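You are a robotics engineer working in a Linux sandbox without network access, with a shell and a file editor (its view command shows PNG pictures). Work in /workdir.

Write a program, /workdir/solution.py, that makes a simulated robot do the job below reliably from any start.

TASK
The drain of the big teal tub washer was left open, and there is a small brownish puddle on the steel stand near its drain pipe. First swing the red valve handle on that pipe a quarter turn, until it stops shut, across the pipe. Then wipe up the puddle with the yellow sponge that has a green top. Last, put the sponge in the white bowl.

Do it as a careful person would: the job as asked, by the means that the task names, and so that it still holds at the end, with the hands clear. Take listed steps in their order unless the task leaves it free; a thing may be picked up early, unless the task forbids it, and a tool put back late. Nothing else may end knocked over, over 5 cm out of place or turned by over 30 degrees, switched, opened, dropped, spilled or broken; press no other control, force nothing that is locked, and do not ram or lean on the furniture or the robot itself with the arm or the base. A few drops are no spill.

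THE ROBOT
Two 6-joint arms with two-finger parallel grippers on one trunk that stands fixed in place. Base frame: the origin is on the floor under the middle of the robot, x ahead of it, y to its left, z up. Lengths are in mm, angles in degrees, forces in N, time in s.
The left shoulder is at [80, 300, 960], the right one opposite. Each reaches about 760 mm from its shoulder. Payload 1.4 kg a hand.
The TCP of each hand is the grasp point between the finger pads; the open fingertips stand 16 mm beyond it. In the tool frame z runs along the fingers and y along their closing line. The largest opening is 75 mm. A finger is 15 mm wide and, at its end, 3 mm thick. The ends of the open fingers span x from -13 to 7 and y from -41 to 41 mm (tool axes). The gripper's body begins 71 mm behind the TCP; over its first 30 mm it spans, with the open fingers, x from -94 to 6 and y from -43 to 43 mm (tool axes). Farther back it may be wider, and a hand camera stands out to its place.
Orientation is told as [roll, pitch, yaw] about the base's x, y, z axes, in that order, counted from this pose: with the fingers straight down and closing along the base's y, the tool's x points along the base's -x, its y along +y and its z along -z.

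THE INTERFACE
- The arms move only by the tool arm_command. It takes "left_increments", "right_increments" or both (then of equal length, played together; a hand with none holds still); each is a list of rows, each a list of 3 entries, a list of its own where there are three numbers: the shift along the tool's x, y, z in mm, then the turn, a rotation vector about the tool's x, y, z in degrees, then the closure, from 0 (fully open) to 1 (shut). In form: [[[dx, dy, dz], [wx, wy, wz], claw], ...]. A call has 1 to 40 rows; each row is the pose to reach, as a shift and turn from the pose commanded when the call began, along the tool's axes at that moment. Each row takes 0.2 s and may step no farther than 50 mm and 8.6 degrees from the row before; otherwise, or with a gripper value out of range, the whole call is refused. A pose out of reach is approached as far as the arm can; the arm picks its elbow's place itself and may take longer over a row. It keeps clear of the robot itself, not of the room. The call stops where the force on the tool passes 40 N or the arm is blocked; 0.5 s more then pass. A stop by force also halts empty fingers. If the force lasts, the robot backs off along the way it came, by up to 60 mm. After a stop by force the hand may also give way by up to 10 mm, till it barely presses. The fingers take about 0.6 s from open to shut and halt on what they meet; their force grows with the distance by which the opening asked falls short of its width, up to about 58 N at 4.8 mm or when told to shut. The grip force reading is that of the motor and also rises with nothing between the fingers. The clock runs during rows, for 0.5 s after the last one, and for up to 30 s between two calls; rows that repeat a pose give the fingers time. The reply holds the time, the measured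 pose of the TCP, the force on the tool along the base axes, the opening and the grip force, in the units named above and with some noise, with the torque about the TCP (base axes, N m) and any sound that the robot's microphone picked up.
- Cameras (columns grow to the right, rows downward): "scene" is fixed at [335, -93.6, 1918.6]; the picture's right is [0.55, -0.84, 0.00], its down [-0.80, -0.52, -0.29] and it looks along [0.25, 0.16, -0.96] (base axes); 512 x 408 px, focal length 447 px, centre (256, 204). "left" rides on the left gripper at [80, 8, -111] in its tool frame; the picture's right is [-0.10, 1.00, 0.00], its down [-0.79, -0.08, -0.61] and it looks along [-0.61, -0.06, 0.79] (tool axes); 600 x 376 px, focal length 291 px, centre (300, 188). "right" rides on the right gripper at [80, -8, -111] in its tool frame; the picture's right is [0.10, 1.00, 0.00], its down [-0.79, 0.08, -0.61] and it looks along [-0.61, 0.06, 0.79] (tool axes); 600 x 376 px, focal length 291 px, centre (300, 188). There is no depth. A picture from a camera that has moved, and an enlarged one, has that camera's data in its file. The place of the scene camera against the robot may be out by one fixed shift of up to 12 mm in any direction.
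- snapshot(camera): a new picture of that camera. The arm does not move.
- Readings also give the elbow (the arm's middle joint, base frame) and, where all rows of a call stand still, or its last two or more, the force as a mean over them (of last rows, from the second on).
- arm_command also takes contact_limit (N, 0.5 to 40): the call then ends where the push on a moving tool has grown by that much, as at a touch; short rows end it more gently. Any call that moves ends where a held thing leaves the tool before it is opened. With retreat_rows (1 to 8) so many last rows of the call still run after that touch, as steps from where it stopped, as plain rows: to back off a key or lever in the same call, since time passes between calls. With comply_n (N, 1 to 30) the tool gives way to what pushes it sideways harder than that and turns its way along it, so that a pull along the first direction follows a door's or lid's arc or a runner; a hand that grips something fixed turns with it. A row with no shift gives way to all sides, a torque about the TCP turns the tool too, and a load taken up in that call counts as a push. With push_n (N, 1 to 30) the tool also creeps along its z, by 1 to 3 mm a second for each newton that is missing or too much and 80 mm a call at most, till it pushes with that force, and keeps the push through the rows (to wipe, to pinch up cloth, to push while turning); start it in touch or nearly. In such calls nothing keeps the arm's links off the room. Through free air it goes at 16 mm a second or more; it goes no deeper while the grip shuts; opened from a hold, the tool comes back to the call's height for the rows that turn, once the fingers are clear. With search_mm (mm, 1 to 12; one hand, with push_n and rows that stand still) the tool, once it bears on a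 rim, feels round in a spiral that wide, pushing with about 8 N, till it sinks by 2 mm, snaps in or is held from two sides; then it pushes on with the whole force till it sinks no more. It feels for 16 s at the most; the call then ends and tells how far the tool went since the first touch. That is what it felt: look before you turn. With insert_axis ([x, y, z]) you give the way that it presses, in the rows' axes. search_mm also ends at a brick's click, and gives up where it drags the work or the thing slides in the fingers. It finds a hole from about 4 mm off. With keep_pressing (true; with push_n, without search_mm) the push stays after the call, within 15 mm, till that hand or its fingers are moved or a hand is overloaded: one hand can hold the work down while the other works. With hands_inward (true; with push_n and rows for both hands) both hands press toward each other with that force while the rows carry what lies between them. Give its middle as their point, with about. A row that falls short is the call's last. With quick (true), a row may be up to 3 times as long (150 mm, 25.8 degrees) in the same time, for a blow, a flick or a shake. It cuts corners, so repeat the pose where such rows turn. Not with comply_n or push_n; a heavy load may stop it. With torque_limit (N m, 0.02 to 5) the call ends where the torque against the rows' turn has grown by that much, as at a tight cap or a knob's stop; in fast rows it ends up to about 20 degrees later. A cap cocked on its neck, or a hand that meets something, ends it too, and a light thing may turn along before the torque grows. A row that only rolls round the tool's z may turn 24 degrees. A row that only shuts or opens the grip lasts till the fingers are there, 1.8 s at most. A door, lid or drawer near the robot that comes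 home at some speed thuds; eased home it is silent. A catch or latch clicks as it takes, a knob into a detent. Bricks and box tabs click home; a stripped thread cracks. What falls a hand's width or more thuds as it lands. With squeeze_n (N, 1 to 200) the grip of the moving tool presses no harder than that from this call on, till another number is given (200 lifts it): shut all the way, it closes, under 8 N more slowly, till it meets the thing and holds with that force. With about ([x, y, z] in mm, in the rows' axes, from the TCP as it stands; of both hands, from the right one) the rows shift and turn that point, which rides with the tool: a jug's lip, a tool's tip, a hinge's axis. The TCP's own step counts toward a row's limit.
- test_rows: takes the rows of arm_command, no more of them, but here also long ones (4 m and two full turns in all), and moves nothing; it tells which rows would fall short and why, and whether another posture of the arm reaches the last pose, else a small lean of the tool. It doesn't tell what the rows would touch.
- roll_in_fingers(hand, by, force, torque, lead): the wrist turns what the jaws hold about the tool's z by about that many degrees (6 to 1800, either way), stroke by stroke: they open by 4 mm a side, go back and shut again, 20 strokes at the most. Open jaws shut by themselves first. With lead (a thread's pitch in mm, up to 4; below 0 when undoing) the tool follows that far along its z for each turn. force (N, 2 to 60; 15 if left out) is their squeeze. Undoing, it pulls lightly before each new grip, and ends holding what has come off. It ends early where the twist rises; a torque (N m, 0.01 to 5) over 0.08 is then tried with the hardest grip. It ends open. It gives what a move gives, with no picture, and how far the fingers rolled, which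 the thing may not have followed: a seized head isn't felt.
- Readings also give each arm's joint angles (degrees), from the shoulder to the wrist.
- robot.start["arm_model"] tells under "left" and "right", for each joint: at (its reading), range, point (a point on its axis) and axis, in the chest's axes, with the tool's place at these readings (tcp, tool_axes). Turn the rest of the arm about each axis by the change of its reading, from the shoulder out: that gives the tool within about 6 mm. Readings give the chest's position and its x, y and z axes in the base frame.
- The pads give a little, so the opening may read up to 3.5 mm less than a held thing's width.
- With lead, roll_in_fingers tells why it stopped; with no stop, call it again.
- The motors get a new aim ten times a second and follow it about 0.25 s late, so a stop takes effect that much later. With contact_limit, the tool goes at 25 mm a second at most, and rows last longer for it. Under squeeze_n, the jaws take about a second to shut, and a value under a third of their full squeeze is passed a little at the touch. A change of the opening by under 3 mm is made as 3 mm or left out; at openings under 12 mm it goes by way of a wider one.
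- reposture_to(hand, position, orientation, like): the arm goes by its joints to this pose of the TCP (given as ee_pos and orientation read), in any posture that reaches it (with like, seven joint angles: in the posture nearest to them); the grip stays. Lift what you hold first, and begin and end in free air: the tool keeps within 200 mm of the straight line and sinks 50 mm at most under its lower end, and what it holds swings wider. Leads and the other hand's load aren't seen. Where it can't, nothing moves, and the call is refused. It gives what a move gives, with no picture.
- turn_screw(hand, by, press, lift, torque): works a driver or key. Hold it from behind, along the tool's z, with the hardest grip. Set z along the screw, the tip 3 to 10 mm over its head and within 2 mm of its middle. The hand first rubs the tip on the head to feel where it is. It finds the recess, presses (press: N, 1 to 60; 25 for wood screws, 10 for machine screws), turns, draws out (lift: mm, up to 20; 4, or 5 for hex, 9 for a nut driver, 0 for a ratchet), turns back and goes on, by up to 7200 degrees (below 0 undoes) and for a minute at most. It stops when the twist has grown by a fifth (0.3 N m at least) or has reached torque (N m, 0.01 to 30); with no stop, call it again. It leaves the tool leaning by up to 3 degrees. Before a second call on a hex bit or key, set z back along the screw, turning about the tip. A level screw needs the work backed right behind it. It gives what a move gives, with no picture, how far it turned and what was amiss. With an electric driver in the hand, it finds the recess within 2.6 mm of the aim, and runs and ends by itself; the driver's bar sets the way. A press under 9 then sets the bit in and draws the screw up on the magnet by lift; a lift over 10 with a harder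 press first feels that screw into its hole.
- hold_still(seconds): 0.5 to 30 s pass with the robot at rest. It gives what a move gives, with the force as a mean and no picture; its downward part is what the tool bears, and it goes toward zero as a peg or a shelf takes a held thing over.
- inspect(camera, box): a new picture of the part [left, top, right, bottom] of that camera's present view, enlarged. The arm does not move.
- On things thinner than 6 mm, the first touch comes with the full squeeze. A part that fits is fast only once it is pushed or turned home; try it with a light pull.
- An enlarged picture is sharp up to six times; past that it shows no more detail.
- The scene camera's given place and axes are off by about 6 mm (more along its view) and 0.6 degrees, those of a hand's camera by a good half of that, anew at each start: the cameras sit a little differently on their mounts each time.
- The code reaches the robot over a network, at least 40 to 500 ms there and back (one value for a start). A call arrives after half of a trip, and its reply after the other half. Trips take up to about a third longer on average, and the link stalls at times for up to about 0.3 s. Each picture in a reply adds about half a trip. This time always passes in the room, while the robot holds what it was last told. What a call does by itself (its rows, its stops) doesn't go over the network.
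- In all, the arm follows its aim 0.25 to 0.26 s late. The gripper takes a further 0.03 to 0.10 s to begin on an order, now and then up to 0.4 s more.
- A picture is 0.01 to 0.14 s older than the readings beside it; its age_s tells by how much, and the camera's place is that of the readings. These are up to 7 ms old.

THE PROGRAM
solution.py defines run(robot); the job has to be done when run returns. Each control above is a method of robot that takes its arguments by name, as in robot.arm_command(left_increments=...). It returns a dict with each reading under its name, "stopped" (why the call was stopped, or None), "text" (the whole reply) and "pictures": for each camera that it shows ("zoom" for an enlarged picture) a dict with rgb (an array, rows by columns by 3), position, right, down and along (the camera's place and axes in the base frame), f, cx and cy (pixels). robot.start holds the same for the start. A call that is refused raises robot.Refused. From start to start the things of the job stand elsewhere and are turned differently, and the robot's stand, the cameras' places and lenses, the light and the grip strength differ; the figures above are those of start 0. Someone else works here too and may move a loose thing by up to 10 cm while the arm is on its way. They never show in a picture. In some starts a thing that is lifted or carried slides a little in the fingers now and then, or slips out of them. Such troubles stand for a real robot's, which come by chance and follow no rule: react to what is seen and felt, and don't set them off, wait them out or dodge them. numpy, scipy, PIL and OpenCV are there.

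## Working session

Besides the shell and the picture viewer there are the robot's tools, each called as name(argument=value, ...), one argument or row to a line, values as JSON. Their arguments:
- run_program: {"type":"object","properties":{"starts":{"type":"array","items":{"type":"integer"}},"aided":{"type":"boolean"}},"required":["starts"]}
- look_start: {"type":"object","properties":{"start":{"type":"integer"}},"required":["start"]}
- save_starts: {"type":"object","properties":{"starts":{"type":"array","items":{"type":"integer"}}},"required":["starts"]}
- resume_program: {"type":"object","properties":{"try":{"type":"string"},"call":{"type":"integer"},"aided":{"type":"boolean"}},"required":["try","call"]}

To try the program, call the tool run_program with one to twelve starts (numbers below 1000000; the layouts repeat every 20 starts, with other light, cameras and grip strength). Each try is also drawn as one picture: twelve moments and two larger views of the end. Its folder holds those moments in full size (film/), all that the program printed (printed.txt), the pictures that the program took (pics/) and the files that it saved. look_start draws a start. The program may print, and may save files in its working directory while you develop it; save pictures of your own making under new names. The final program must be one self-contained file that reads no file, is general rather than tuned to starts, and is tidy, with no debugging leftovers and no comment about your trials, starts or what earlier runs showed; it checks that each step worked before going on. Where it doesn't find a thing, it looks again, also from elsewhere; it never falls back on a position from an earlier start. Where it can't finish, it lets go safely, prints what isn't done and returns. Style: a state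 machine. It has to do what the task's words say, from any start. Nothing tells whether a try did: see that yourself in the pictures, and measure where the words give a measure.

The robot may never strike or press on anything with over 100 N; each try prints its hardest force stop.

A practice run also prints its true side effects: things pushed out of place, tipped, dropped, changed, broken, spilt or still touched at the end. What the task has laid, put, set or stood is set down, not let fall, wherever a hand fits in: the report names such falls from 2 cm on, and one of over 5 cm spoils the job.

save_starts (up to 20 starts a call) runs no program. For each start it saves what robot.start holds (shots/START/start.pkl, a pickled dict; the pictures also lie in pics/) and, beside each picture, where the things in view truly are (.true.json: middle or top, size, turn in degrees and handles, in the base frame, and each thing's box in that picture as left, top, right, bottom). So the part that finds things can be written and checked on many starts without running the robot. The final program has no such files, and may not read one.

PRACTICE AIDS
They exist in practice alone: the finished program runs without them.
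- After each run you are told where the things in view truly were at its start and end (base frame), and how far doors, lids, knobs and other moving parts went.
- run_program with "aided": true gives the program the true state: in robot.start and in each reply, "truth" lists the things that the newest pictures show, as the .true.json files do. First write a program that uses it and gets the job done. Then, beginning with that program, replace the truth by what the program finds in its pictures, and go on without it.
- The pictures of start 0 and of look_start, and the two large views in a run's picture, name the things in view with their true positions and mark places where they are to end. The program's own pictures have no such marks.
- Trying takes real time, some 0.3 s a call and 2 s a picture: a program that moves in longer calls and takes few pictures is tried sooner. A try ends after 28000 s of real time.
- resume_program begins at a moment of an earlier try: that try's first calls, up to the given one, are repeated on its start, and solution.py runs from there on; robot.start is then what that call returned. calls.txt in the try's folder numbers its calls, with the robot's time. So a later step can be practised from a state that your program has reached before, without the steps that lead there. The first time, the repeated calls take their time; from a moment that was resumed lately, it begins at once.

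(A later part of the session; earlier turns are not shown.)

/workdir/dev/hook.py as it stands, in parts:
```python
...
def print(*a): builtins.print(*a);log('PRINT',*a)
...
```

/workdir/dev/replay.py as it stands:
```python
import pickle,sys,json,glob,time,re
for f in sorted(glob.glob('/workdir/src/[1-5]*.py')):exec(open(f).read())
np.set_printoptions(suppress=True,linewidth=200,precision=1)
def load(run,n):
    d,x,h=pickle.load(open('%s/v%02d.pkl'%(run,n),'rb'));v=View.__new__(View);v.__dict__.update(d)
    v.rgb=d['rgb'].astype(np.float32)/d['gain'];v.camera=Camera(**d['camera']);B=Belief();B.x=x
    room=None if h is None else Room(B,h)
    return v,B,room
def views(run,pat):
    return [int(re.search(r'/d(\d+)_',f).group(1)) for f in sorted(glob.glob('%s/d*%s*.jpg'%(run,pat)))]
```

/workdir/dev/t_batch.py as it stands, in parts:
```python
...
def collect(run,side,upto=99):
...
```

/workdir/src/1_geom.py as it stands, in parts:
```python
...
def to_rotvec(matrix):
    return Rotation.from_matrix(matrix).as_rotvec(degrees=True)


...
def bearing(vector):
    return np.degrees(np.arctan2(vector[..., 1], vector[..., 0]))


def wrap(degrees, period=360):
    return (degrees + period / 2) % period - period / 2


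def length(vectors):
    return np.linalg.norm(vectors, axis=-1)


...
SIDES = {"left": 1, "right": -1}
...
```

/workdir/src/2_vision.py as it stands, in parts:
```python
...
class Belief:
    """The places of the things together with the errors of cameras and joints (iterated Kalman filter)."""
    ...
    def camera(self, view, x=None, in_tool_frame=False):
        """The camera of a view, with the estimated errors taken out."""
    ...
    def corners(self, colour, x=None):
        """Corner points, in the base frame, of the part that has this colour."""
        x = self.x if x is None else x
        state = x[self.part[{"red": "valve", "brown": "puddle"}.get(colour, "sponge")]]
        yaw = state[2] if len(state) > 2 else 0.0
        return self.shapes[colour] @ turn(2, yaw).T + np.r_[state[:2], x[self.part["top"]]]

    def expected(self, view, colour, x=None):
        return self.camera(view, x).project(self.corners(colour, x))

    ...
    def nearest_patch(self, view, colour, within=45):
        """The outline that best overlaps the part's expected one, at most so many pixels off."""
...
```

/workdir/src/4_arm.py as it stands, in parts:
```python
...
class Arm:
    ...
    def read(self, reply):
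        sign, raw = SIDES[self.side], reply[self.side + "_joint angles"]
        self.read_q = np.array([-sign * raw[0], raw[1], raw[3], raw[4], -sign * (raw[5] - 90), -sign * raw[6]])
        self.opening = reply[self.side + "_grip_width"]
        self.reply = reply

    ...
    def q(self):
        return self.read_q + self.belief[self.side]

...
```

```bash
cd /workdir && cat > dev/t_b2.py <<'EOF'
exec(open('dev/t_batch.py').read().split("if __name__=='__main__'")[0])
run=sys.argv[1];side=sys.argv[2];B,out=collect(run,side,int(sys.argv[3]))
for n,v,Bv in out:
    c=Belief().camera(v,in_tool_frame=True);o=Bv.nearest_patch(v,'red',80);ob=Bv.nearest_patch(v,'brown',80)
    e=B.expected(v,'red');eb=B.expected(v,'brown');mid=lambda p:(p.min(0)+p.max(0))/2
    print(n,v.q,'cam',c.position,to_rotvec(c.axes),'red',None if o is None else (mid(e),mid(o)-mid(e),np.ptp(o,axis=0)-np.ptp(e,axis=0)),'brown',None if ob is None else (mid(eb),mid(ob)-mid(eb),np.ptp(ob,axis=0)-np.ptp(eb,axis=0)))
EOF
python dev/t_b2.py runs/013_start3 right 30 | sed 's/array//g;s/[()]//g'
```

```text
7 [  2.6  30.6  53.1  54.5 -19.8 -41. ] cam [  80.    -6.9 -111.1] [-30.6 -27.6  81.2] red [280.3,  60.4], [-39.5,  64.4], [-1.5, -0.6] brown [391.8,  80.1], [-42.5,  46.9], [-7.9, -7.9]
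8 [17.7 39.  48.7 49.2 18.2 39.1] cam [  80.2   -7.2 -111.4] [-30.6 -27.8  81.2] red [289.4,  85.3], [30.5, 53.2], [-6.3, -0.6] brown [ 444.3, -107.8], [ 26.9, 124.4], [-26.7, -98.1]
9 [11.4 46.6 45.9 41.   0.1 -0.2] cam [  79.6   -7.3 -111.9] [-30.7 -27.8  81.1] red [281. , 102.9], [ 2.2, 64.8], [ 3.1, -4.4] brown [484.1,  23.2], [-19.4,  76.6], [-20.2, -20.8]
10 [10.  52.9 52.7  2.4  7.3 26.9] cam [  80.1   -7.1 -111.6] [-30.6 -27.7  81.1] red [218.6,  -4.7], [ 73.4, 112.2], [-41.2, -34.8] brown None
11 [ 9.2 38.  56.9 26.7 -3.4 -4.5] cam [  79.3   -6.9 -111.5] [-30.7 -27.8  81.1] red [314.2,  -6.7], [-4.7, 84.3], [ -0.3, -13.3] brown [568.8, -98.5], [-59.3, 123.5], [-59.5, -73. ]
18 [  0.8  33.4  42.2  53.1 -23.  -45.1] cam [  80.2   -7.6 -110.8] [-30.5 -27.7  81.2] red [355.5, -13.5], [-80.4, 104.2], [-6.4, -4.8] brown [465.6,  32.2], [-84. ,  72.1], [-13.8, -16. ]
19 [16.3 33.  58.5 33.3 16.8 33.8] cam [  80.1   -6.9 -111.6] [-30.6 -27.8  81.2] red [258.1,   2. ], [40.1, 67.9], [-10.8,  -6.6] brown None
20 [ 9.2 42.6 51.8 26.4 -3.4 -4.3] cam [  79.6   -6.9 -111.4] [-30.6 -27.8  81.1] red [318.9,  -9.5], [-3.4, 86.9], [ -0.2, -15.5] brown [ 611.5, -117. ], [-77.7, 140.3], [-86.2, -99.3]
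21 [10.1 53.  50.1  8.6  8.  25.6] cam [  80.4   -7.3 -111.3] [-30.6 -27.7  81.1] red [247.4,   9.1], [ 73.7, 102. ], [-29.3, -27.4] brown None
28 [  0.4  32.   45.7  51.9 -23.  -45.1] cam [  79.6   -7.7 -111.5] [-30.5 -27.8  81.1] red [348.8,  -1.5], [-71.8,  89.6], [-4.8, -4.6] brown [458.2,  40.1], [-77.4,  62.2], [-16.3, -14.1]
29 [15.4 38.9 45.1 44.9 15.  35. ] cam [  80.9   -7.1 -111.1] [-30.5 -27.7  81.2] red [264.2,  13.5], [39.8, 65.5], [-11.9,  -6.7] brown None
30 [ 9.2 47.4 41.2 37.7 -3.2 -4.2] cam [  79.6   -7.6 -111.6] [-30.7 -27.8  81.1] red [313.6,  25. ], [-6.6, 85.3], [ -0. , -14.5] brown [563.5, -65. ], [-55.2, 108.6], [-44.5, -45.6]
```

```bash
cd /workdir && cat > dev/t_b3.py <<'EOF'
exec(open('dev/t_batch.py').read().split("if __name__=='__main__'")[0])
def ray(cam,px):
    r=np.r_[(px-cam.centre)/cam.focal,1]@cam.axes.T;return np.array([bearing(r),np.degrees(np.arctan2(r[2],length(r[:2])))])
mid=lambda p:(p.min(0)+p.max(0))/2
for run in sorted(sum([glob.glob('runs/%s*'%a) for a in sys.argv[1:]],[])):
    for side in SIDES:
        B,out=collect(run,side,20);line=''
        for n,v,Bv in out:
            c='red' if n<11 else 'green'
            if 'check' in v.tag or not(n<11 or 'sponge' in v.tag):continue
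            o=Bv.nearest_patch(v,c,80);cam=B.camera(v)
            if o is None:continue
            e=B.expected(v,c);d=ray(cam,mid(o))-ray(cam,mid(e));line+=' %d:(%.1f %.1f d%.0f p%.0f)'%(n,wrap(d[0]),d[1],length(B.corners(c).mean(0)-cam.position),v.q[1:4].sum())
        if line:print(run[5:].ljust(12),side[0],line,'est',out[-1][2][side])
EOF
python dev/t_b3.py 012 013
```

```text
012_start0   l  18:(1.4 0.0 d314 p157) 19:(0.9 0.9 d239 p159) 20:(2.6 -4.3 d139 p178) est [ 0.5  0.5  0.3 -0.5  1.  -1.3]
012_start0   r  7:(-0.4 0.7 d340 p143) 8:(0.4 -0.3 d276 p143) 9:(-0.3 0.0 d223 p141) 10:(0.2 -0.2 d146 p132) est [-0.6  0.5  0.6 -0.3 -0.2  4.9]
012_start3   l  18:(-0.6 1.5 d344 p148) 19:(-1.0 1.0 d272 p150) 20:(-2.5 -1.1 d175 p147) est [-1.8  0.2  0.9  0.9 -0.3  2.9]
012_start3   r  7:(-2.8 12.5 d333 p140) 8:(4.0 10.8 d291 p138) 9:(1.5 12.4 d228 p134) 10:(6.6 17.5 d151 p116) est [ 1.7 -0.2  3.8  8.   1.5  1.1]
012_start6   l  7:(0.7 0.8 d348 p152) 8:(-0.1 -0.7 d288 p156) 9:(-1.2 0.1 d232 p159) 10:(-2.8 0.4 d152 p150) 18:(-0.2 0.2 d317 p162) 19:(-1.5 0.3 d239 p166) 20:(-3.1 0.1 d146 p138) est [ 0.5 -0.3 -0.2  0.1  1.4  1.6]
012_start7   l  18:(-0.2 0.4 d315 p144) 19:(-0.5 0.1 d241 p142) 20:(-0.5 -0.0 d154 p134) est [-0.1  0.6  0.1 -0.8 -0.3  4.4]
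012_start7   r  7:(1.0 0.3 d342 p148) 8:(1.2 -0.4 d286 p147) 9:(1.1 -0.1 d233 p150) 10:(1.5 -0.9 d150 p141) est [-0.4  0.2  0.6 -0.5  0.1  5.7]
013_start0   l  18:(1.3 -0.0 d313 p158) 19:(0.8 0.7 d237 p160) 20:(2.7 -4.4 d138 p179) est [ 0.6  0.4  0.5 -0.5  1.1 -1.1]
013_start0   r  7:(-0.3 0.8 d339 p143) 8:(0.5 -0.4 d277 p143) 9:(-0.3 0.1 d222 p140) 10:(0.3 -0.1 d147 p132) est [-0.4  0.5  0.7 -0.3 -0.1  5. ]
013_start1   r  7:(0.7 1.3 d341 p153) 8:(1.1 0.1 d290 p156) 9:(0.3 0.6 d234 p155) 10:(-1.5 0.4 d151 p144) 18:(1.7 0.1 d321 p153) 19:(0.5 0.7 d243 p155) 20:(-1.4 -1.2 d164 p173) est [ 0.7 -0.2  0.3  0.7  2.   2.5]
013_start12  l  7:(1.6 -3.4 d350 p152) 8:(-0.8 -3.4 d276 p156) 9:(-0.1 -3.1 d229 p160) 10:(0.2 -4.0 d148 p157) 18:(-6.1 -2.5 d318 p166) 19:(-2.8 -3.4 d244 p170) 20:(0.7 -4.9 d155 p172) est [ 0.2 -0.5 -1.  -2.7 -0.5 -0.5]
013_start17  l  18:(-1.0 1.7 d319 p134) 19:(-1.7 1.4 d243 p131) 20:(-1.6 0.6 d170 p124) est [ 1.1  1.3  0.6  0.4  0.5 -2.5]
013_start17  r  7:(0.8 3.0 d346 p138) 8:(2.7 3.2 d286 p137) 9:(1.2 3.6 d230 p134) 10:(2.5 5.0 d145 p118) est [0.1 0.8 1.1 0.7 1.  0.6]
013_start3   r  7:(-2.9 13.4 d335 p138) 8:(4.0 10.8 d289 p137) 9:(1.5 12.2 d228 p134) 10:(6.0 20.5 d116 p108) est [2.4 1.3 2.5 5.  3.3 4.1]
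013_start4   l  20:(-0.2 -2.6 d317 p153) est [-0.2  0.7 -0.7 -3.4  1.3 -2.1]
013_start4   r  7:(1.9 -1.9 d347 p134) 8:(-0.2 -1.2 d296 p132) 9:(-0.0 -1.8 d240 p129) 10:(1.2 -1.4 d139 p114) est [ 0.9  0.7 -0.1 -2.3  1.1 -3.7]
013_start5   l  18:(-1.0 2.2 d316 p130) 19:(-4.1 1.0 d277 p127) 20:(-2.2 3.2 d159 p101) est [1.7 1.2 0.2 1.1 1.  3.3]
013_start5   r  7:(0.3 -3.0 d341 p138) 8:(-1.5 -2.2 d289 p137) 9:(-1.2 -3.1 d235 p129) 10:(0.1 -4.3 d144 p119) est [ 0.6  0.8 -0.1 -2.9 -0.3 -4.1]
013_start9   l  18:(-2.2 -0.4 d327 p144) 19:(-0.9 -2.1 d252 p142) 20:(-1.0 -2.9 d155 p133) est [-1.6  0.2  0.4 -1.5 -2.2  1.7]
013_start9   r  7:(0.1 2.6 d329 p143) 8:(2.6 2.8 d280 p147) 9:(1.5 3.1 d215 p145) 10:(3.8 3.4 d151 p138) est [-0.2  0.5  0.5  2.  -0.2 -0.7]
```

```bash
cd /workdir; ls; wc -l src/*.py; cat src/1_geom.py src/2_vision.py
```

```text
dev
pics
runs
shots
solution.py
src
src_old1
start0
  203 src/1_geom.py
  283 src/2_vision.py
  192 src/3_find.py
  146 src/4_arm.py
  243 src/5_plan.py
  423 src/6_job.py
 1490 total
"""Shut the washer's drain valve, wipe up the puddle and put the sponge in the bowl.

A state machine (Job) works through the steps. It keeps one estimate (Belief) of where the things
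are and of how far the cameras and joints are off, refines it with every picture, and plans each
move against a model of the arm and of the furniture round the valve. Units: mm, degrees, N.
"""
import collections
import enum

import cv2
import numpy as np
from scipy.spatial.transform import Rotation

UP = np.array([0.0, 0.0, 1.0])


class Trouble(Exception):
    """A step cannot be carried on."""


# ---------------------------------------------------------------- geometry

def turn(axis, degrees):
    """Rotation matrices about the x, y or z axis (0, 1, 2)."""
    angle = np.radians(np.asarray(degrees, float))
    i, j = (axis + 1) % 3, (axis + 2) % 3
    matrix = np.zeros(angle.shape + (3, 3))
    matrix[..., axis, axis] = 1
    matrix[..., i, i] = matrix[..., j, j] = np.cos(angle)
    matrix[..., j, i] = np.sin(angle)
    matrix[..., i, j] = -np.sin(angle)
    return matrix


def from_rotvec(degrees):
    return Rotation.from_rotvec(degrees, degrees=True).as_matrix()


def to_rotvec(matrix):
    return Rotation.from_matrix(matrix).as_rotvec(degrees=True)


def attitude(heading, tilt, roll=0.0):
    """Tool axes with the fingers tilted from straight down toward the heading, then rolled."""
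    return turn(2, heading) @ turn(1, 180 - np.asarray(tilt, float)) @ turn(2, roll)


def way(heading):
    """Level unit vectors with these headings."""
    return turn(2, heading)[..., 0]


def bearing(vector):
    return np.degrees(np.arctan2(vector[..., 1], vector[..., 0]))


def wrap(degrees, period=360):
    return (degrees + period / 2) % period - period / 2


def length(vectors):
    return np.linalg.norm(vectors, axis=-1)


def grid(*values):
    """All combinations of the values, as one flat array for each."""
    return [axis.ravel() for axis in np.meshgrid(*[np.asarray(v, float) for v in values], indexing="ij")]


OUTWARD = way(np.concatenate([quarter + np.linspace(0, 90, 4) for quarter in (0, 90, 180, 270)]))


def slab(x0, x1, half_width, z0, z1, radius):
    """Lower and upper corner points, facing OUTWARD, of a slab whose upright edges are rounded."""
    centres = np.repeat([[x1 - radius, half_width - radius, 0], [x0 + radius, half_width - radius, 0],
                         [x0 + radius, radius - half_width, 0], [x1 - radius, radius - half_width, 0]], 4, 0)
    ring = centres + radius * OUTWARD
    return np.vstack([ring + z0 * UP, ring + z1 * UP])


def polyline(corners, spacing):
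    """Evenly spaced points along a line through the corners."""
    corners = np.asarray(corners, float)
    run = np.r_[0, np.cumsum(length(np.diff(corners[:, :3], axis=0)))]
    marks = np.linspace(0, run[-1], int(np.ceil(run[-1] / spacing)) + 1)
    return np.stack([np.interp(marks, run, column) for column in corners.T], -1)


# ---------------------------------------------------------------- the arms

SIDES = {"left": 1, "right": -1}
JOINT_RANGE = np.array([[-145, 145], [-85, 115], [14, 172], [-86, 86], [-86, 86], [-114, 114]], float)
SHOULDER_OFFSET, UPPER_ARM, FOREARM, FOREARM_OFFSET, WRIST_LINK = 20.0, 264.0, 245.0, 60.0, 74.0
WRIST_TO_TCP = np.array([44.0, 0.0, 166.5])
TUCKED = np.array([-30.0, 125.0, 40.0, 0.0, 0.0])
LOOKOUT = np.array([0.0, 85.0, 75.0, 0.0, 0.0])
SWIVEL, SHOULDER = np.eye(6)[:2]
WIDEST = 75.0
# A finger's end as its own camera sees it; y counts outward from the pad.
FINGER_OUTLINE = np.array([[7, 13, -20], [7, 5, -8], [7, 3.3, 0], [7, 2, 10], [7, 0, 11], [-10, 0, 11],
                           [-19.5, 0, 0], [-32, 0, -20]])


def arm_root(side):
    return np.array([60.0, 300.0 * SIDES[side], 960.0])


def radius_of(points, side):
    """Level distance from an arm's root."""
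    return length((points - arm_root(side))[..., :2])


def chain(side, q):
    """Elbow, wrist, TCP and tool axes for joint angles q."""
    q = np.asarray(q, float)
    axes = turn(2, q[..., 0])
    shoulder = arm_root(side) + axes[..., 0] * SHOULDER_OFFSET
    axes = axes @ turn(1, q[..., 1])
    elbow = shoulder + axes[..., 2] * UPPER_ARM
    axes = axes @ turn(1, q[..., 2])
    wrist = elbow + axes @ [-FOREARM_OFFSET, 0, FOREARM]
    axes = axes @ turn(1, q[..., 3])
    hand = wrist + axes[..., 2] * WRIST_LINK
    axes = axes @ turn(0, q[..., 4]) @ turn(2, q[..., 5])
    return elbow, wrist, hand + axes @ WRIST_TO_TCP, axes


def forward(side, q):
    return chain(side, q)[2:]


def inverse(side, tcp, axes):
    """Joint angles for tool poses, and the reach to spare (below 0: the pose cannot be taken)."""
    hand = tcp - axes @ WRIST_TO_TCP - arm_root(side)
    swing = bearing(hand)
    local = turn(2, -swing) @ axes
    pitch = np.arctan2(local[..., 0, 2], local[..., 2, 2]) % (2 * np.pi)
    out = length(hand[..., :2]) - SHOULDER_OFFSET - WRIST_LINK * np.sin(pitch)
    up = hand[..., 2] - WRIST_LINK * np.cos(pitch)
    span, forearm = np.hypot(out, up), np.hypot(FOREARM, FOREARM_OFFSET)
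    bend = np.arccos(np.clip((span ** 2 - UPPER_ARM ** 2 - forearm ** 2) / (2 * UPPER_ARM * forearm), -1, 1))
    shoulder = np.arctan2(out, up) - np.arctan2(forearm * np.sin(bend), UPPER_ARM + forearm * np.cos(bend))
    elbow = bend + np.arctan2(FOREARM_OFFSET, FOREARM)
    angles = [shoulder, elbow, pitch - shoulder - elbow, -np.arcsin(np.clip(local[..., 1, 2], -1, 1)),
              np.arctan2(local[..., 1, 0], local[..., 1, 1])]
    q = np.stack([swing] + [np.degrees(angle) for angle in angles], -1)
    to_limit = np.minimum(q - JOINT_RANGE[:, 0], JOINT_RANGE[:, 1] - q).min(-1)
    return q, np.minimum(UPPER_ARM + forearm - span, 3 * to_limit)


def shifted(side, q, shift):
    """Joint angles that hold the tool so much to one side or, at the limit of reach, just that much higher."""
    tcp, axes = forward(side, q)
    moved, spare = inverse(side, tcp + shift, axes)
    return moved if spare > 4 else q - SHOULDER * np.degrees(shift[2] / radius_of(tcp, side))


def finger_edges(opening, sign):
    """The straight outer, straight inner and slanted edges of one finger in the tool frame."""
    outer = np.array([[7, 2.5, 16], [7, 5, 0], [7, 12, -15], [7, 25, -35], [7, 26, -55]], float)
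    inner = np.array([[7, 0, 16], [7, 0, -55]], float)
    slanted = np.array([[-5, 0, 16], [-21, 0, 0], [-43, 0, -24], [-65, 0, -40], [-92, 0, -46]], float)
    return [(edge + [0, opening / 2, 0]) * [1, sign, 1] for edge in (outer, inner, slanted)]


def hand_spheres(opening):
    """Spheres (x, y, z, radius) that cover the hand, in the tool frame."""
    points = []
    for sign in (1, -1):
        outer, _, slanted = finger_edges(opening, sign)
        back = [[7, sign * (opening / 2 + 26), -45], [-92, sign * (opening / 2 + 26), -50]]
        points += [polyline(outer, 9), polyline(slanted, 14), polyline(back, 25)]
    points += [polyline([[7, -43, z], [7, 43, z], [-92, 43, z], [-92, -43, z], [7, -43, z]], 18) for z in (-52, -76)]
    points = np.vstack(points)
    bulk = [[-44, 0, -95, 30], [-44, 0, -125, 30], [-80, 0, -90, 20], [-44, 0, -165, 48], [84, 0, -117, 17]]
    return np.vstack([np.c_[points, np.zeros(len(points))], bulk, polyline([[-10, 0, -118, 7], [70, 0, -118, 7]], 14)])


def arm_spheres(side, q, opening, extra=None):
    """Centres (base frame) and radii of spheres that cover the hand, its load and the forearm."""
    elbow, wrist, tcp, axes = chain(side, q)
    spheres = hand_spheres(opening) if extra is None else np.vstack([hand_spheres(opening), extra])
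    hand = tcp[..., None, :] + spheres[:, :3] @ np.swapaxes(axes, -1, -2)
    forearm = wrist[..., None, :] + (elbow - wrist)[..., None, :] * np.linspace(0, 1, 6)[:, None]
    return np.concatenate([hand, forearm], -2), np.r_[spheres[:, 3], np.full(6, 45.0)]


# ---------------------------------------------------------------- shapes of the things

# Heights count from the stand's top.
SPONGE = np.array([94.0, 64.0, 32.0])
HANDLE_HEIGHT, HANDLE_TAIL, HANDLE_REACH, HANDLE_HALF = 62.0, 7.5, 44.5, 5.7
SHUT = -90.0
PIPE_HEIGHT, PIPE_RADIUS, PIPE_LENGTH = 32.0, 10.0, 185.0
BOWL_RIM, BOWL_FLOOR, BOWL_HEIGHT = 70.0, 37.0, 56.0
RIM = BOWL_RIM * way(np.arange(0, 360, 5.0))
SHAPES = {
    "red": slab(-HANDLE_TAIL, HANDLE_REACH, HANDLE_HALF, HANDLE_HEIGHT - 5.4, HANDLE_HEIGHT + 5.4, 3),
    "green": slab(-47, 47, 32, 26, 30.5, 8.5),
    "yellow": slab(-47, 47, 32, 0.5, 26, 8.5),
}


# ---------------------------------------------------------------- pictures

NORMALS = way(np.arange(0, 360, 15))[:, :2]


class Camera:
    """A pinhole camera. The columns of axes are the picture's right, its down and the view."""

    def __init__(self, position, axes, focal, centre):
        self.position, self.axes, self.focal, self.centre = position, axes, focal, centre

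    def depth(self, points):
        return (points - self.position) @ self.axes[:, 2]

    def project(self, points):
        local = (points - self.position) @ self.axes
        return self.centre + self.focal * local[..., :2] / np.maximum(local[..., 2:], 5.0)

    def at_height(self, pixels, z):
        """Where the rays through these pixels meet a level plane; far away if they do not."""
        flat = (np.asarray(pixels, float) - self.centre) / self.focal
        rays = flat @ self.axes[:, :2].T + self.axes[:, 2]
        return self.position + rays * ((z - self.position[2]) / np.minimum(rays[..., 2:], -1e-3))


class View:
    """One colour-balanced picture, with the camera data that came with it."""

    def __init__(self, picture, source, gain=None):
        self.source = source
        self.camera = Camera(np.array(picture["position"], float),
                             np.array([picture[k] for k in ("right", "down", "along")], float).T,
                             picture["f"], np.array([picture["cx"], picture["cy"]]) - 0.5)
        rgb = cv2.GaussianBlur(picture["rgb"].astype(np.float32), (0, 0), 0.6)
        if gain is None:
            # The gripper at the foot of a hand's picture is grey, as is most of the scene.
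            cast = np.log((rgb if source == "scene" else rgb[-30:, 200:420]) + 3).reshape(-1, 3)
            gain = np.exp(np.median(cast - cast.mean(1, keepdims=True), 0)).astype(np.float32)
        self.gain, self.rgb = gain, rgb / gain
        self.hidden = np.zeros(rgb.shape[:2], np.uint8)
        self.hidden[[0, -1]] = self.hidden[:, [0, -1]] = 1
        self.q = self.opening = None

    def hide(self, pixels, margin):
        """Mark the convex hull of these pixels as covered by the robot."""
        hull = cv2.convexHull(np.clip(pixels, -5000, 5000).astype(np.int32))
        cv2.fillConvexPoly(self.hidden, hull, 1)
        cv2.polylines(self.hidden, [hull], True, 1, int(2 * margin) + 1)

    def sample(self, image, pixels, outside=0):
        pixels = np.asarray(pixels, np.float32)
        rows = pixels.reshape(-1, pixels.shape[-2], 2)
        values = cv2.remap(image, rows, None, cv2.INTER_LINEAR, borderValue=(outside,) * 3)
        return values.reshape(pixels.shape[:-1] + image.shape[2:])

    def sees(self, pixels):
        return self.sample(self.hidden.astype(np.float32), pixels, 1) < 0.01

    def colour(self, name):
        """Which pixels surely have this colour, and how strongly each pixel has it."""
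        r, g, b = cv2.split(self.rgb)
        warm, pale = np.log((r + 4) / (g + 4)), np.log((g + 4) / (b + 4))
        if name == "red":
            return (warm > 0.4) & (pale < 0.45 * warm) & (r > 45), r - g - np.maximum(g - b, 0)
        if name == "green":
            return (warm < -0.22) & (pale > 0.14) & (pale > -0.42 * warm) & (g > 25), g - r
        if name == "yellow":
            return (abs(warm - 0.08) < 0.2) & (pale > 0.4) & (g > 35), np.minimum(r, g) - b
        return (warm > 0.45 * pale) & (warm < 1.7 * pale) & (pale > 0.11) & (r > 25), r - b

    def patches(self, name, smallest):
        """Outlines (in pixels) of the patches of one colour, traced where it has half its strength."""
        sure, strength = self.colour(name)
        count, labels, stats, _ = cv2.connectedComponentsWithStats(sure.astype(np.uint8))
        outlines, fine = [], 4
        for i in range(1, count):
            left, top, width, height, area = stats[i]
            if area < smallest:
                continue
            corner = np.maximum([left - 4, top - 4], 0)
            window = np.s_[corner[1]:top + height + 4, corner[0]:left + width + 4]
            core = labels[window] == i
            near = cv2.dilate(core.astype(np.uint8), np.ones((5, 5), np.uint8))
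            level = np.median(strength[window][core]) / 2
            inside = cv2.resize(strength[window] * near, None, fx=fine, fy=fine) > level
            contours, _ = cv2.findContours(inside.astype(np.uint8), cv2.RETR_EXTERNAL, cv2.CHAIN_APPROX_NONE)
            if contours:
                outline = max(contours, key=cv2.contourArea)[:, 0]
                outlines.append((outline + 0.5) / fine - 0.5 + corner)
        return outlines

    def edge_evidence(self, lines, blur=0.8, strong=0.03):
        """How well lines of pixels (..., n, 2) lie on edges, 0 to 1 for each point, and which points show."""
        grey = cv2.GaussianBlur(np.log(self.rgb.mean(2) + 10), (0, 0), blur)
        slope = self.sample(np.dstack(np.gradient(grey)[::-1]), lines)
        along = np.gradient(lines, axis=-2)
        along /= length(along)[..., None] + 1e-9
        across = abs(slope[..., 0] * along[..., 1] - slope[..., 1] * along[..., 0])
        lengthwise = abs((slope * along).sum(-1))
        return np.maximum(across - lengthwise, 0) / (across + strong), self.sees(lines)


def area_of(outline):
    return cv2.contourArea(np.float32(outline[:, :2]))


def extents(pixels):
    """How far a set of pixels reaches along each of NORMALS."""
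    return (pixels @ NORMALS.T).max(0)


class Belief:
    """The places of the things together with the errors of cameras and joints (iterated Kalman filter)."""

    PRIORS = {
        "scene": ([0] * 6, [7, 7, 9, 0.5, 0.5, 0.5]),
        "left": ([0, 0.3, 0.3, 0, 0, 0], [1, 0.9, 0.9, 1.2, 1.5, 3.5]),
        "right": ([0, 0.3, 0.3, 0, 0, 0], [1, 0.9, 0.9, 1.2, 1.5, 3.5]),
        "left mount": ([0] * 6, [2.5, 2.5, 2.5, 0.3, 0.3, 0.3]),
        "right mount": ([0] * 6, [2.5, 2.5, 2.5, 0.3, 0.3, 0.3]),
        "top": ([862], [7]),
        "valve": ([0, 0, 0], [50, 50, 20]),
        "sponge": ([0, 0, 0], [50, 50, 20]),
        "puddle": ([0, 0], [50, 50]),
        "bowl": ([0, 0], [50, 50]),
    }
    JOINT_PLAY = np.array([0.08, 0.08, 0.08, 0.12, 0.12, 0.2])

    def __init__(self):
        ends = np.cumsum([len(mean) for mean, _ in self.PRIORS.values()])
        self.part = {name: slice(end - len(self.PRIORS[name][0]), end) for name, end in zip(self.PRIORS, ends)}
        self.x = np.concatenate([mean for mean, _ in self.PRIORS.values()]).astype(float)
        self.cov = np.diag(np.concatenate([spread for _, spread in self.PRIORS.values()]) ** 2.0)
        self.shapes = dict(SHAPES)
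        self.sponge_colours = ["green", "yellow"]

    def __getitem__(self, name):
        return self.x[self.part[name]]

    @property
    def top(self):
        return self["top"][0]

    def place(self, name, height=0.0):
        return np.r_[self[name][:2], self.top + height]

    def loosen(self, name, spread):
        part = self.part[name]
        self.cov[part, part] += np.diag(np.square(spread))

    def restart(self, name, value):
        """Forget what was known of a thing and begin again from this rough place."""
        part = self.part[name]
        self.cov[part], self.cov[:, part] = 0, 0
        self.x[part] = value
        self.loosen(name, self.PRIORS[name][1])

    def restart_sponge(self, value, face):
        """Begin again with the sponge, which lies with the face of this colour up."""
        self.restart("sponge", value)
        self.sponge_colours = ["green", "yellow"] if face == "green" else ["yellow"]
        self.shapes["yellow"] = SHAPES["yellow"] + (0 if face == "green" else 5 * UP)

    def camera(self, view, x=None, in_tool_frame=False):
        """The camera of a view, with the estimated errors taken out."""
        x = self.x if x is None else x
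        given = view.camera
        if view.source == "scene":
            error = x[self.part["scene"]]
            return Camera(given.position + error[:3], from_rotvec(error[3:]) @ given.axes, given.focal, given.centre)
        error = x[self.part[view.source + " mount"]]
        tcp, axes = forward(view.source, view.q)
        position = (given.position - tcp) @ axes + error[:3]
        facing = from_rotvec(error[3:]) @ axes.T @ given.axes
        if not in_tool_frame:
            tcp, axes = forward(view.source, view.q + x[self.part[view.source]])
            position, facing = tcp + axes @ position, axes @ facing
        return Camera(position, facing, given.focal, given.centre)

    def corners(self, colour, x=None):
        """Corner points, in the base frame, of the part that has this colour."""
        x = self.x if x is None else x
        state = x[self.part[{"red": "valve", "brown": "puddle"}.get(colour, "sponge")]]
        yaw = state[2] if len(state) > 2 else 0.0
        return self.shapes[colour] @ turn(2, yaw).T + np.r_[state[:2], x[self.part["top"]]]

    def expected(self, view, colour, x=None):
        return self.camera(view, x).project(self.corners(colour, x))

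    def plain_sides(self, view, colour):
        """Along which of NORMALS a layer of the sponge ends in a face that is neither hidden nor seen at a glance."""
        camera, corners, pixels = self.camera(view), self.corners(colour), self.expected(view, colour)
        sight = camera.position - corners
        sight /= length(sight)[:, None]
        facing = (sight * np.tile(OUTWARD @ turn(2, -self["sponge"][2]), (2, 1))).sum(1) > 0.25
        if colour == self.sponge_colours[0]:
            facing |= sight[:, 2] > 0.4
        if not facing.any():
            return np.zeros(len(NORMALS), bool)
        return extents(pixels) - extents(pixels[facing]) < 1.5 * camera.focal / camera.depth(corners).mean()

    def match(self, view, colour, outline):
        """Misfit between a seen outline and the part's shape, as a function of the state."""
        reach = outline @ NORMALS.T
        seen = reach.max(0)
        near_robot = cv2.dilate(view.hidden, np.ones((5, 5), np.uint8)).astype(np.float32)
        cut_off = view.sample(near_robot, outline, 1) > 0
        usable = ~((reach > seen - 0.5) & cut_off[:, None]).any(0)
        if colour in self.sponge_colours:
            usable &= self.plain_sides(view, colour)
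        noise, bloat = (1.5, 0.5) if view.source != "scene" else (1.0, 0.7)
        common = 1 - 1 / np.sqrt(1 + usable.sum() * (bloat / noise) ** 2)

        def misfit(x):
            off = (extents(self.expected(view, colour, x)) - seen)[usable]
            return (off - common * off.mean()) / noise
        return misfit if usable.sum() >= 4 else None

    def absorb(self, misfits, tolerance=1.5):
        """Take measurements in, unless they do not fit; tells whether they did."""
        def residual(x):
            return np.concatenate([misfit(x) for misfit in misfits])
        x, prior = self.x.copy(), np.linalg.inv(self.cov)
        for _ in range(10):
            now = residual(x)
            slope = np.array([residual(x + step) - now for step in 0.02 * np.eye(len(x))]).T / 0.02
            weight = 1 / np.sqrt(1 + now ** 2)
            information = prior + slope.T @ (weight[:, None] * slope)
            step = np.linalg.solve(information, prior @ (self.x - x) - slope.T @ (weight * now))
            x += step
            if abs(step).max() < 0.05:
                break
        surprise = (x - self.x) @ prior @ (x - self.x)
        self.last = (np.abs(residual(x)).mean(), surprise)  # DEV
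        if np.abs(residual(x)).mean() > tolerance or surprise > 45:
            return False
        self.x, self.cov = x, np.linalg.inv(information)
        return True

    def nearest_patch(self, view, colour, within=45):
        """The outline that best overlaps the part's expected one, at most so many pixels off."""
        if self.camera(view).depth(self.corners(colour)).min() < 30:
            return None
        expected = self.expected(view, colour)
        size = area_of(cv2.convexHull(np.float32(expected))[:, 0])
        outlines = view.patches(colour, max(12, size * (0.04 if colour == "yellow" else 0.12)))
        gaps = [length(outline.mean(0) - expected.mean(0)) for outline in outlines]
        found = [(gap, i) for i, gap in enumerate(gaps)
                 if gap < within + 0.6 * np.sqrt(size) and area_of(outlines[i]) < 2.2 * size]
        return outlines[min(found)[1]] if found else None

    def observe(self, view, *colours):
        """Refine the estimate with one thing in a view; tells whether it is there as expected."""
        outlines = {colour: self.nearest_patch(view, colour) for colour in colours}
        misfits = [self.match(view, colour, outline) for colour, outline in outlines.items() if outline is not None]
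        misfits = [misfit for misfit in misfits if misfit]
        return (len(misfits) > 1 and self.absorb(misfits)) or any(self.absorb([misfit]) for misfit in misfits)

    def observe_bowl(self, view, centre):
        """Take in the middle of the bowl's rim as it was found in a view."""
        pixel = self.camera(view).project(centre)
        noise = 1.5 * view.camera.focal / view.camera.depth(centre)

        def misfit(x):
            middle = np.r_[x[self.part["bowl"]], x[self.part["top"]] + BOWL_HEIGHT]
            return (self.camera(view, x).project(middle) - pixel) / noise
        self.restart("bowl", centre[:2])
        return self.absorb([misfit])

    def fit_fingers(self, views):
        """Find how a hand's camera sits from where the open fingers show in its pictures."""
        view, misfits = views[0], []
        shifts = np.stack(grid(np.arange(-14, 14.1, 0.5), np.arange(-14, 14.1, 0.5)), -1)
        for sign in (1, -1):
            edge = (polyline(FINGER_OUTLINE, 1.5) + [0, view.opening / 2, 0]) * [1, sign, 1]
            pixels = self.camera(view, in_tool_frame=True).project(edge)
            score = sum(other.edge_evidence(pixels + shifts[:, None], 0.5, 0.25)[0].mean(1) for other in views)
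            middle = edge[edge[:, 2] > -5].mean(0)
            seen = self.camera(view, in_tool_frame=True).project(middle) + shifts[score.argmax()]
            misfits.append(lambda x, middle=middle, seen=seen: self.camera(view, x, True).project(middle) - seen)
        return self.absorb(misfits)
```

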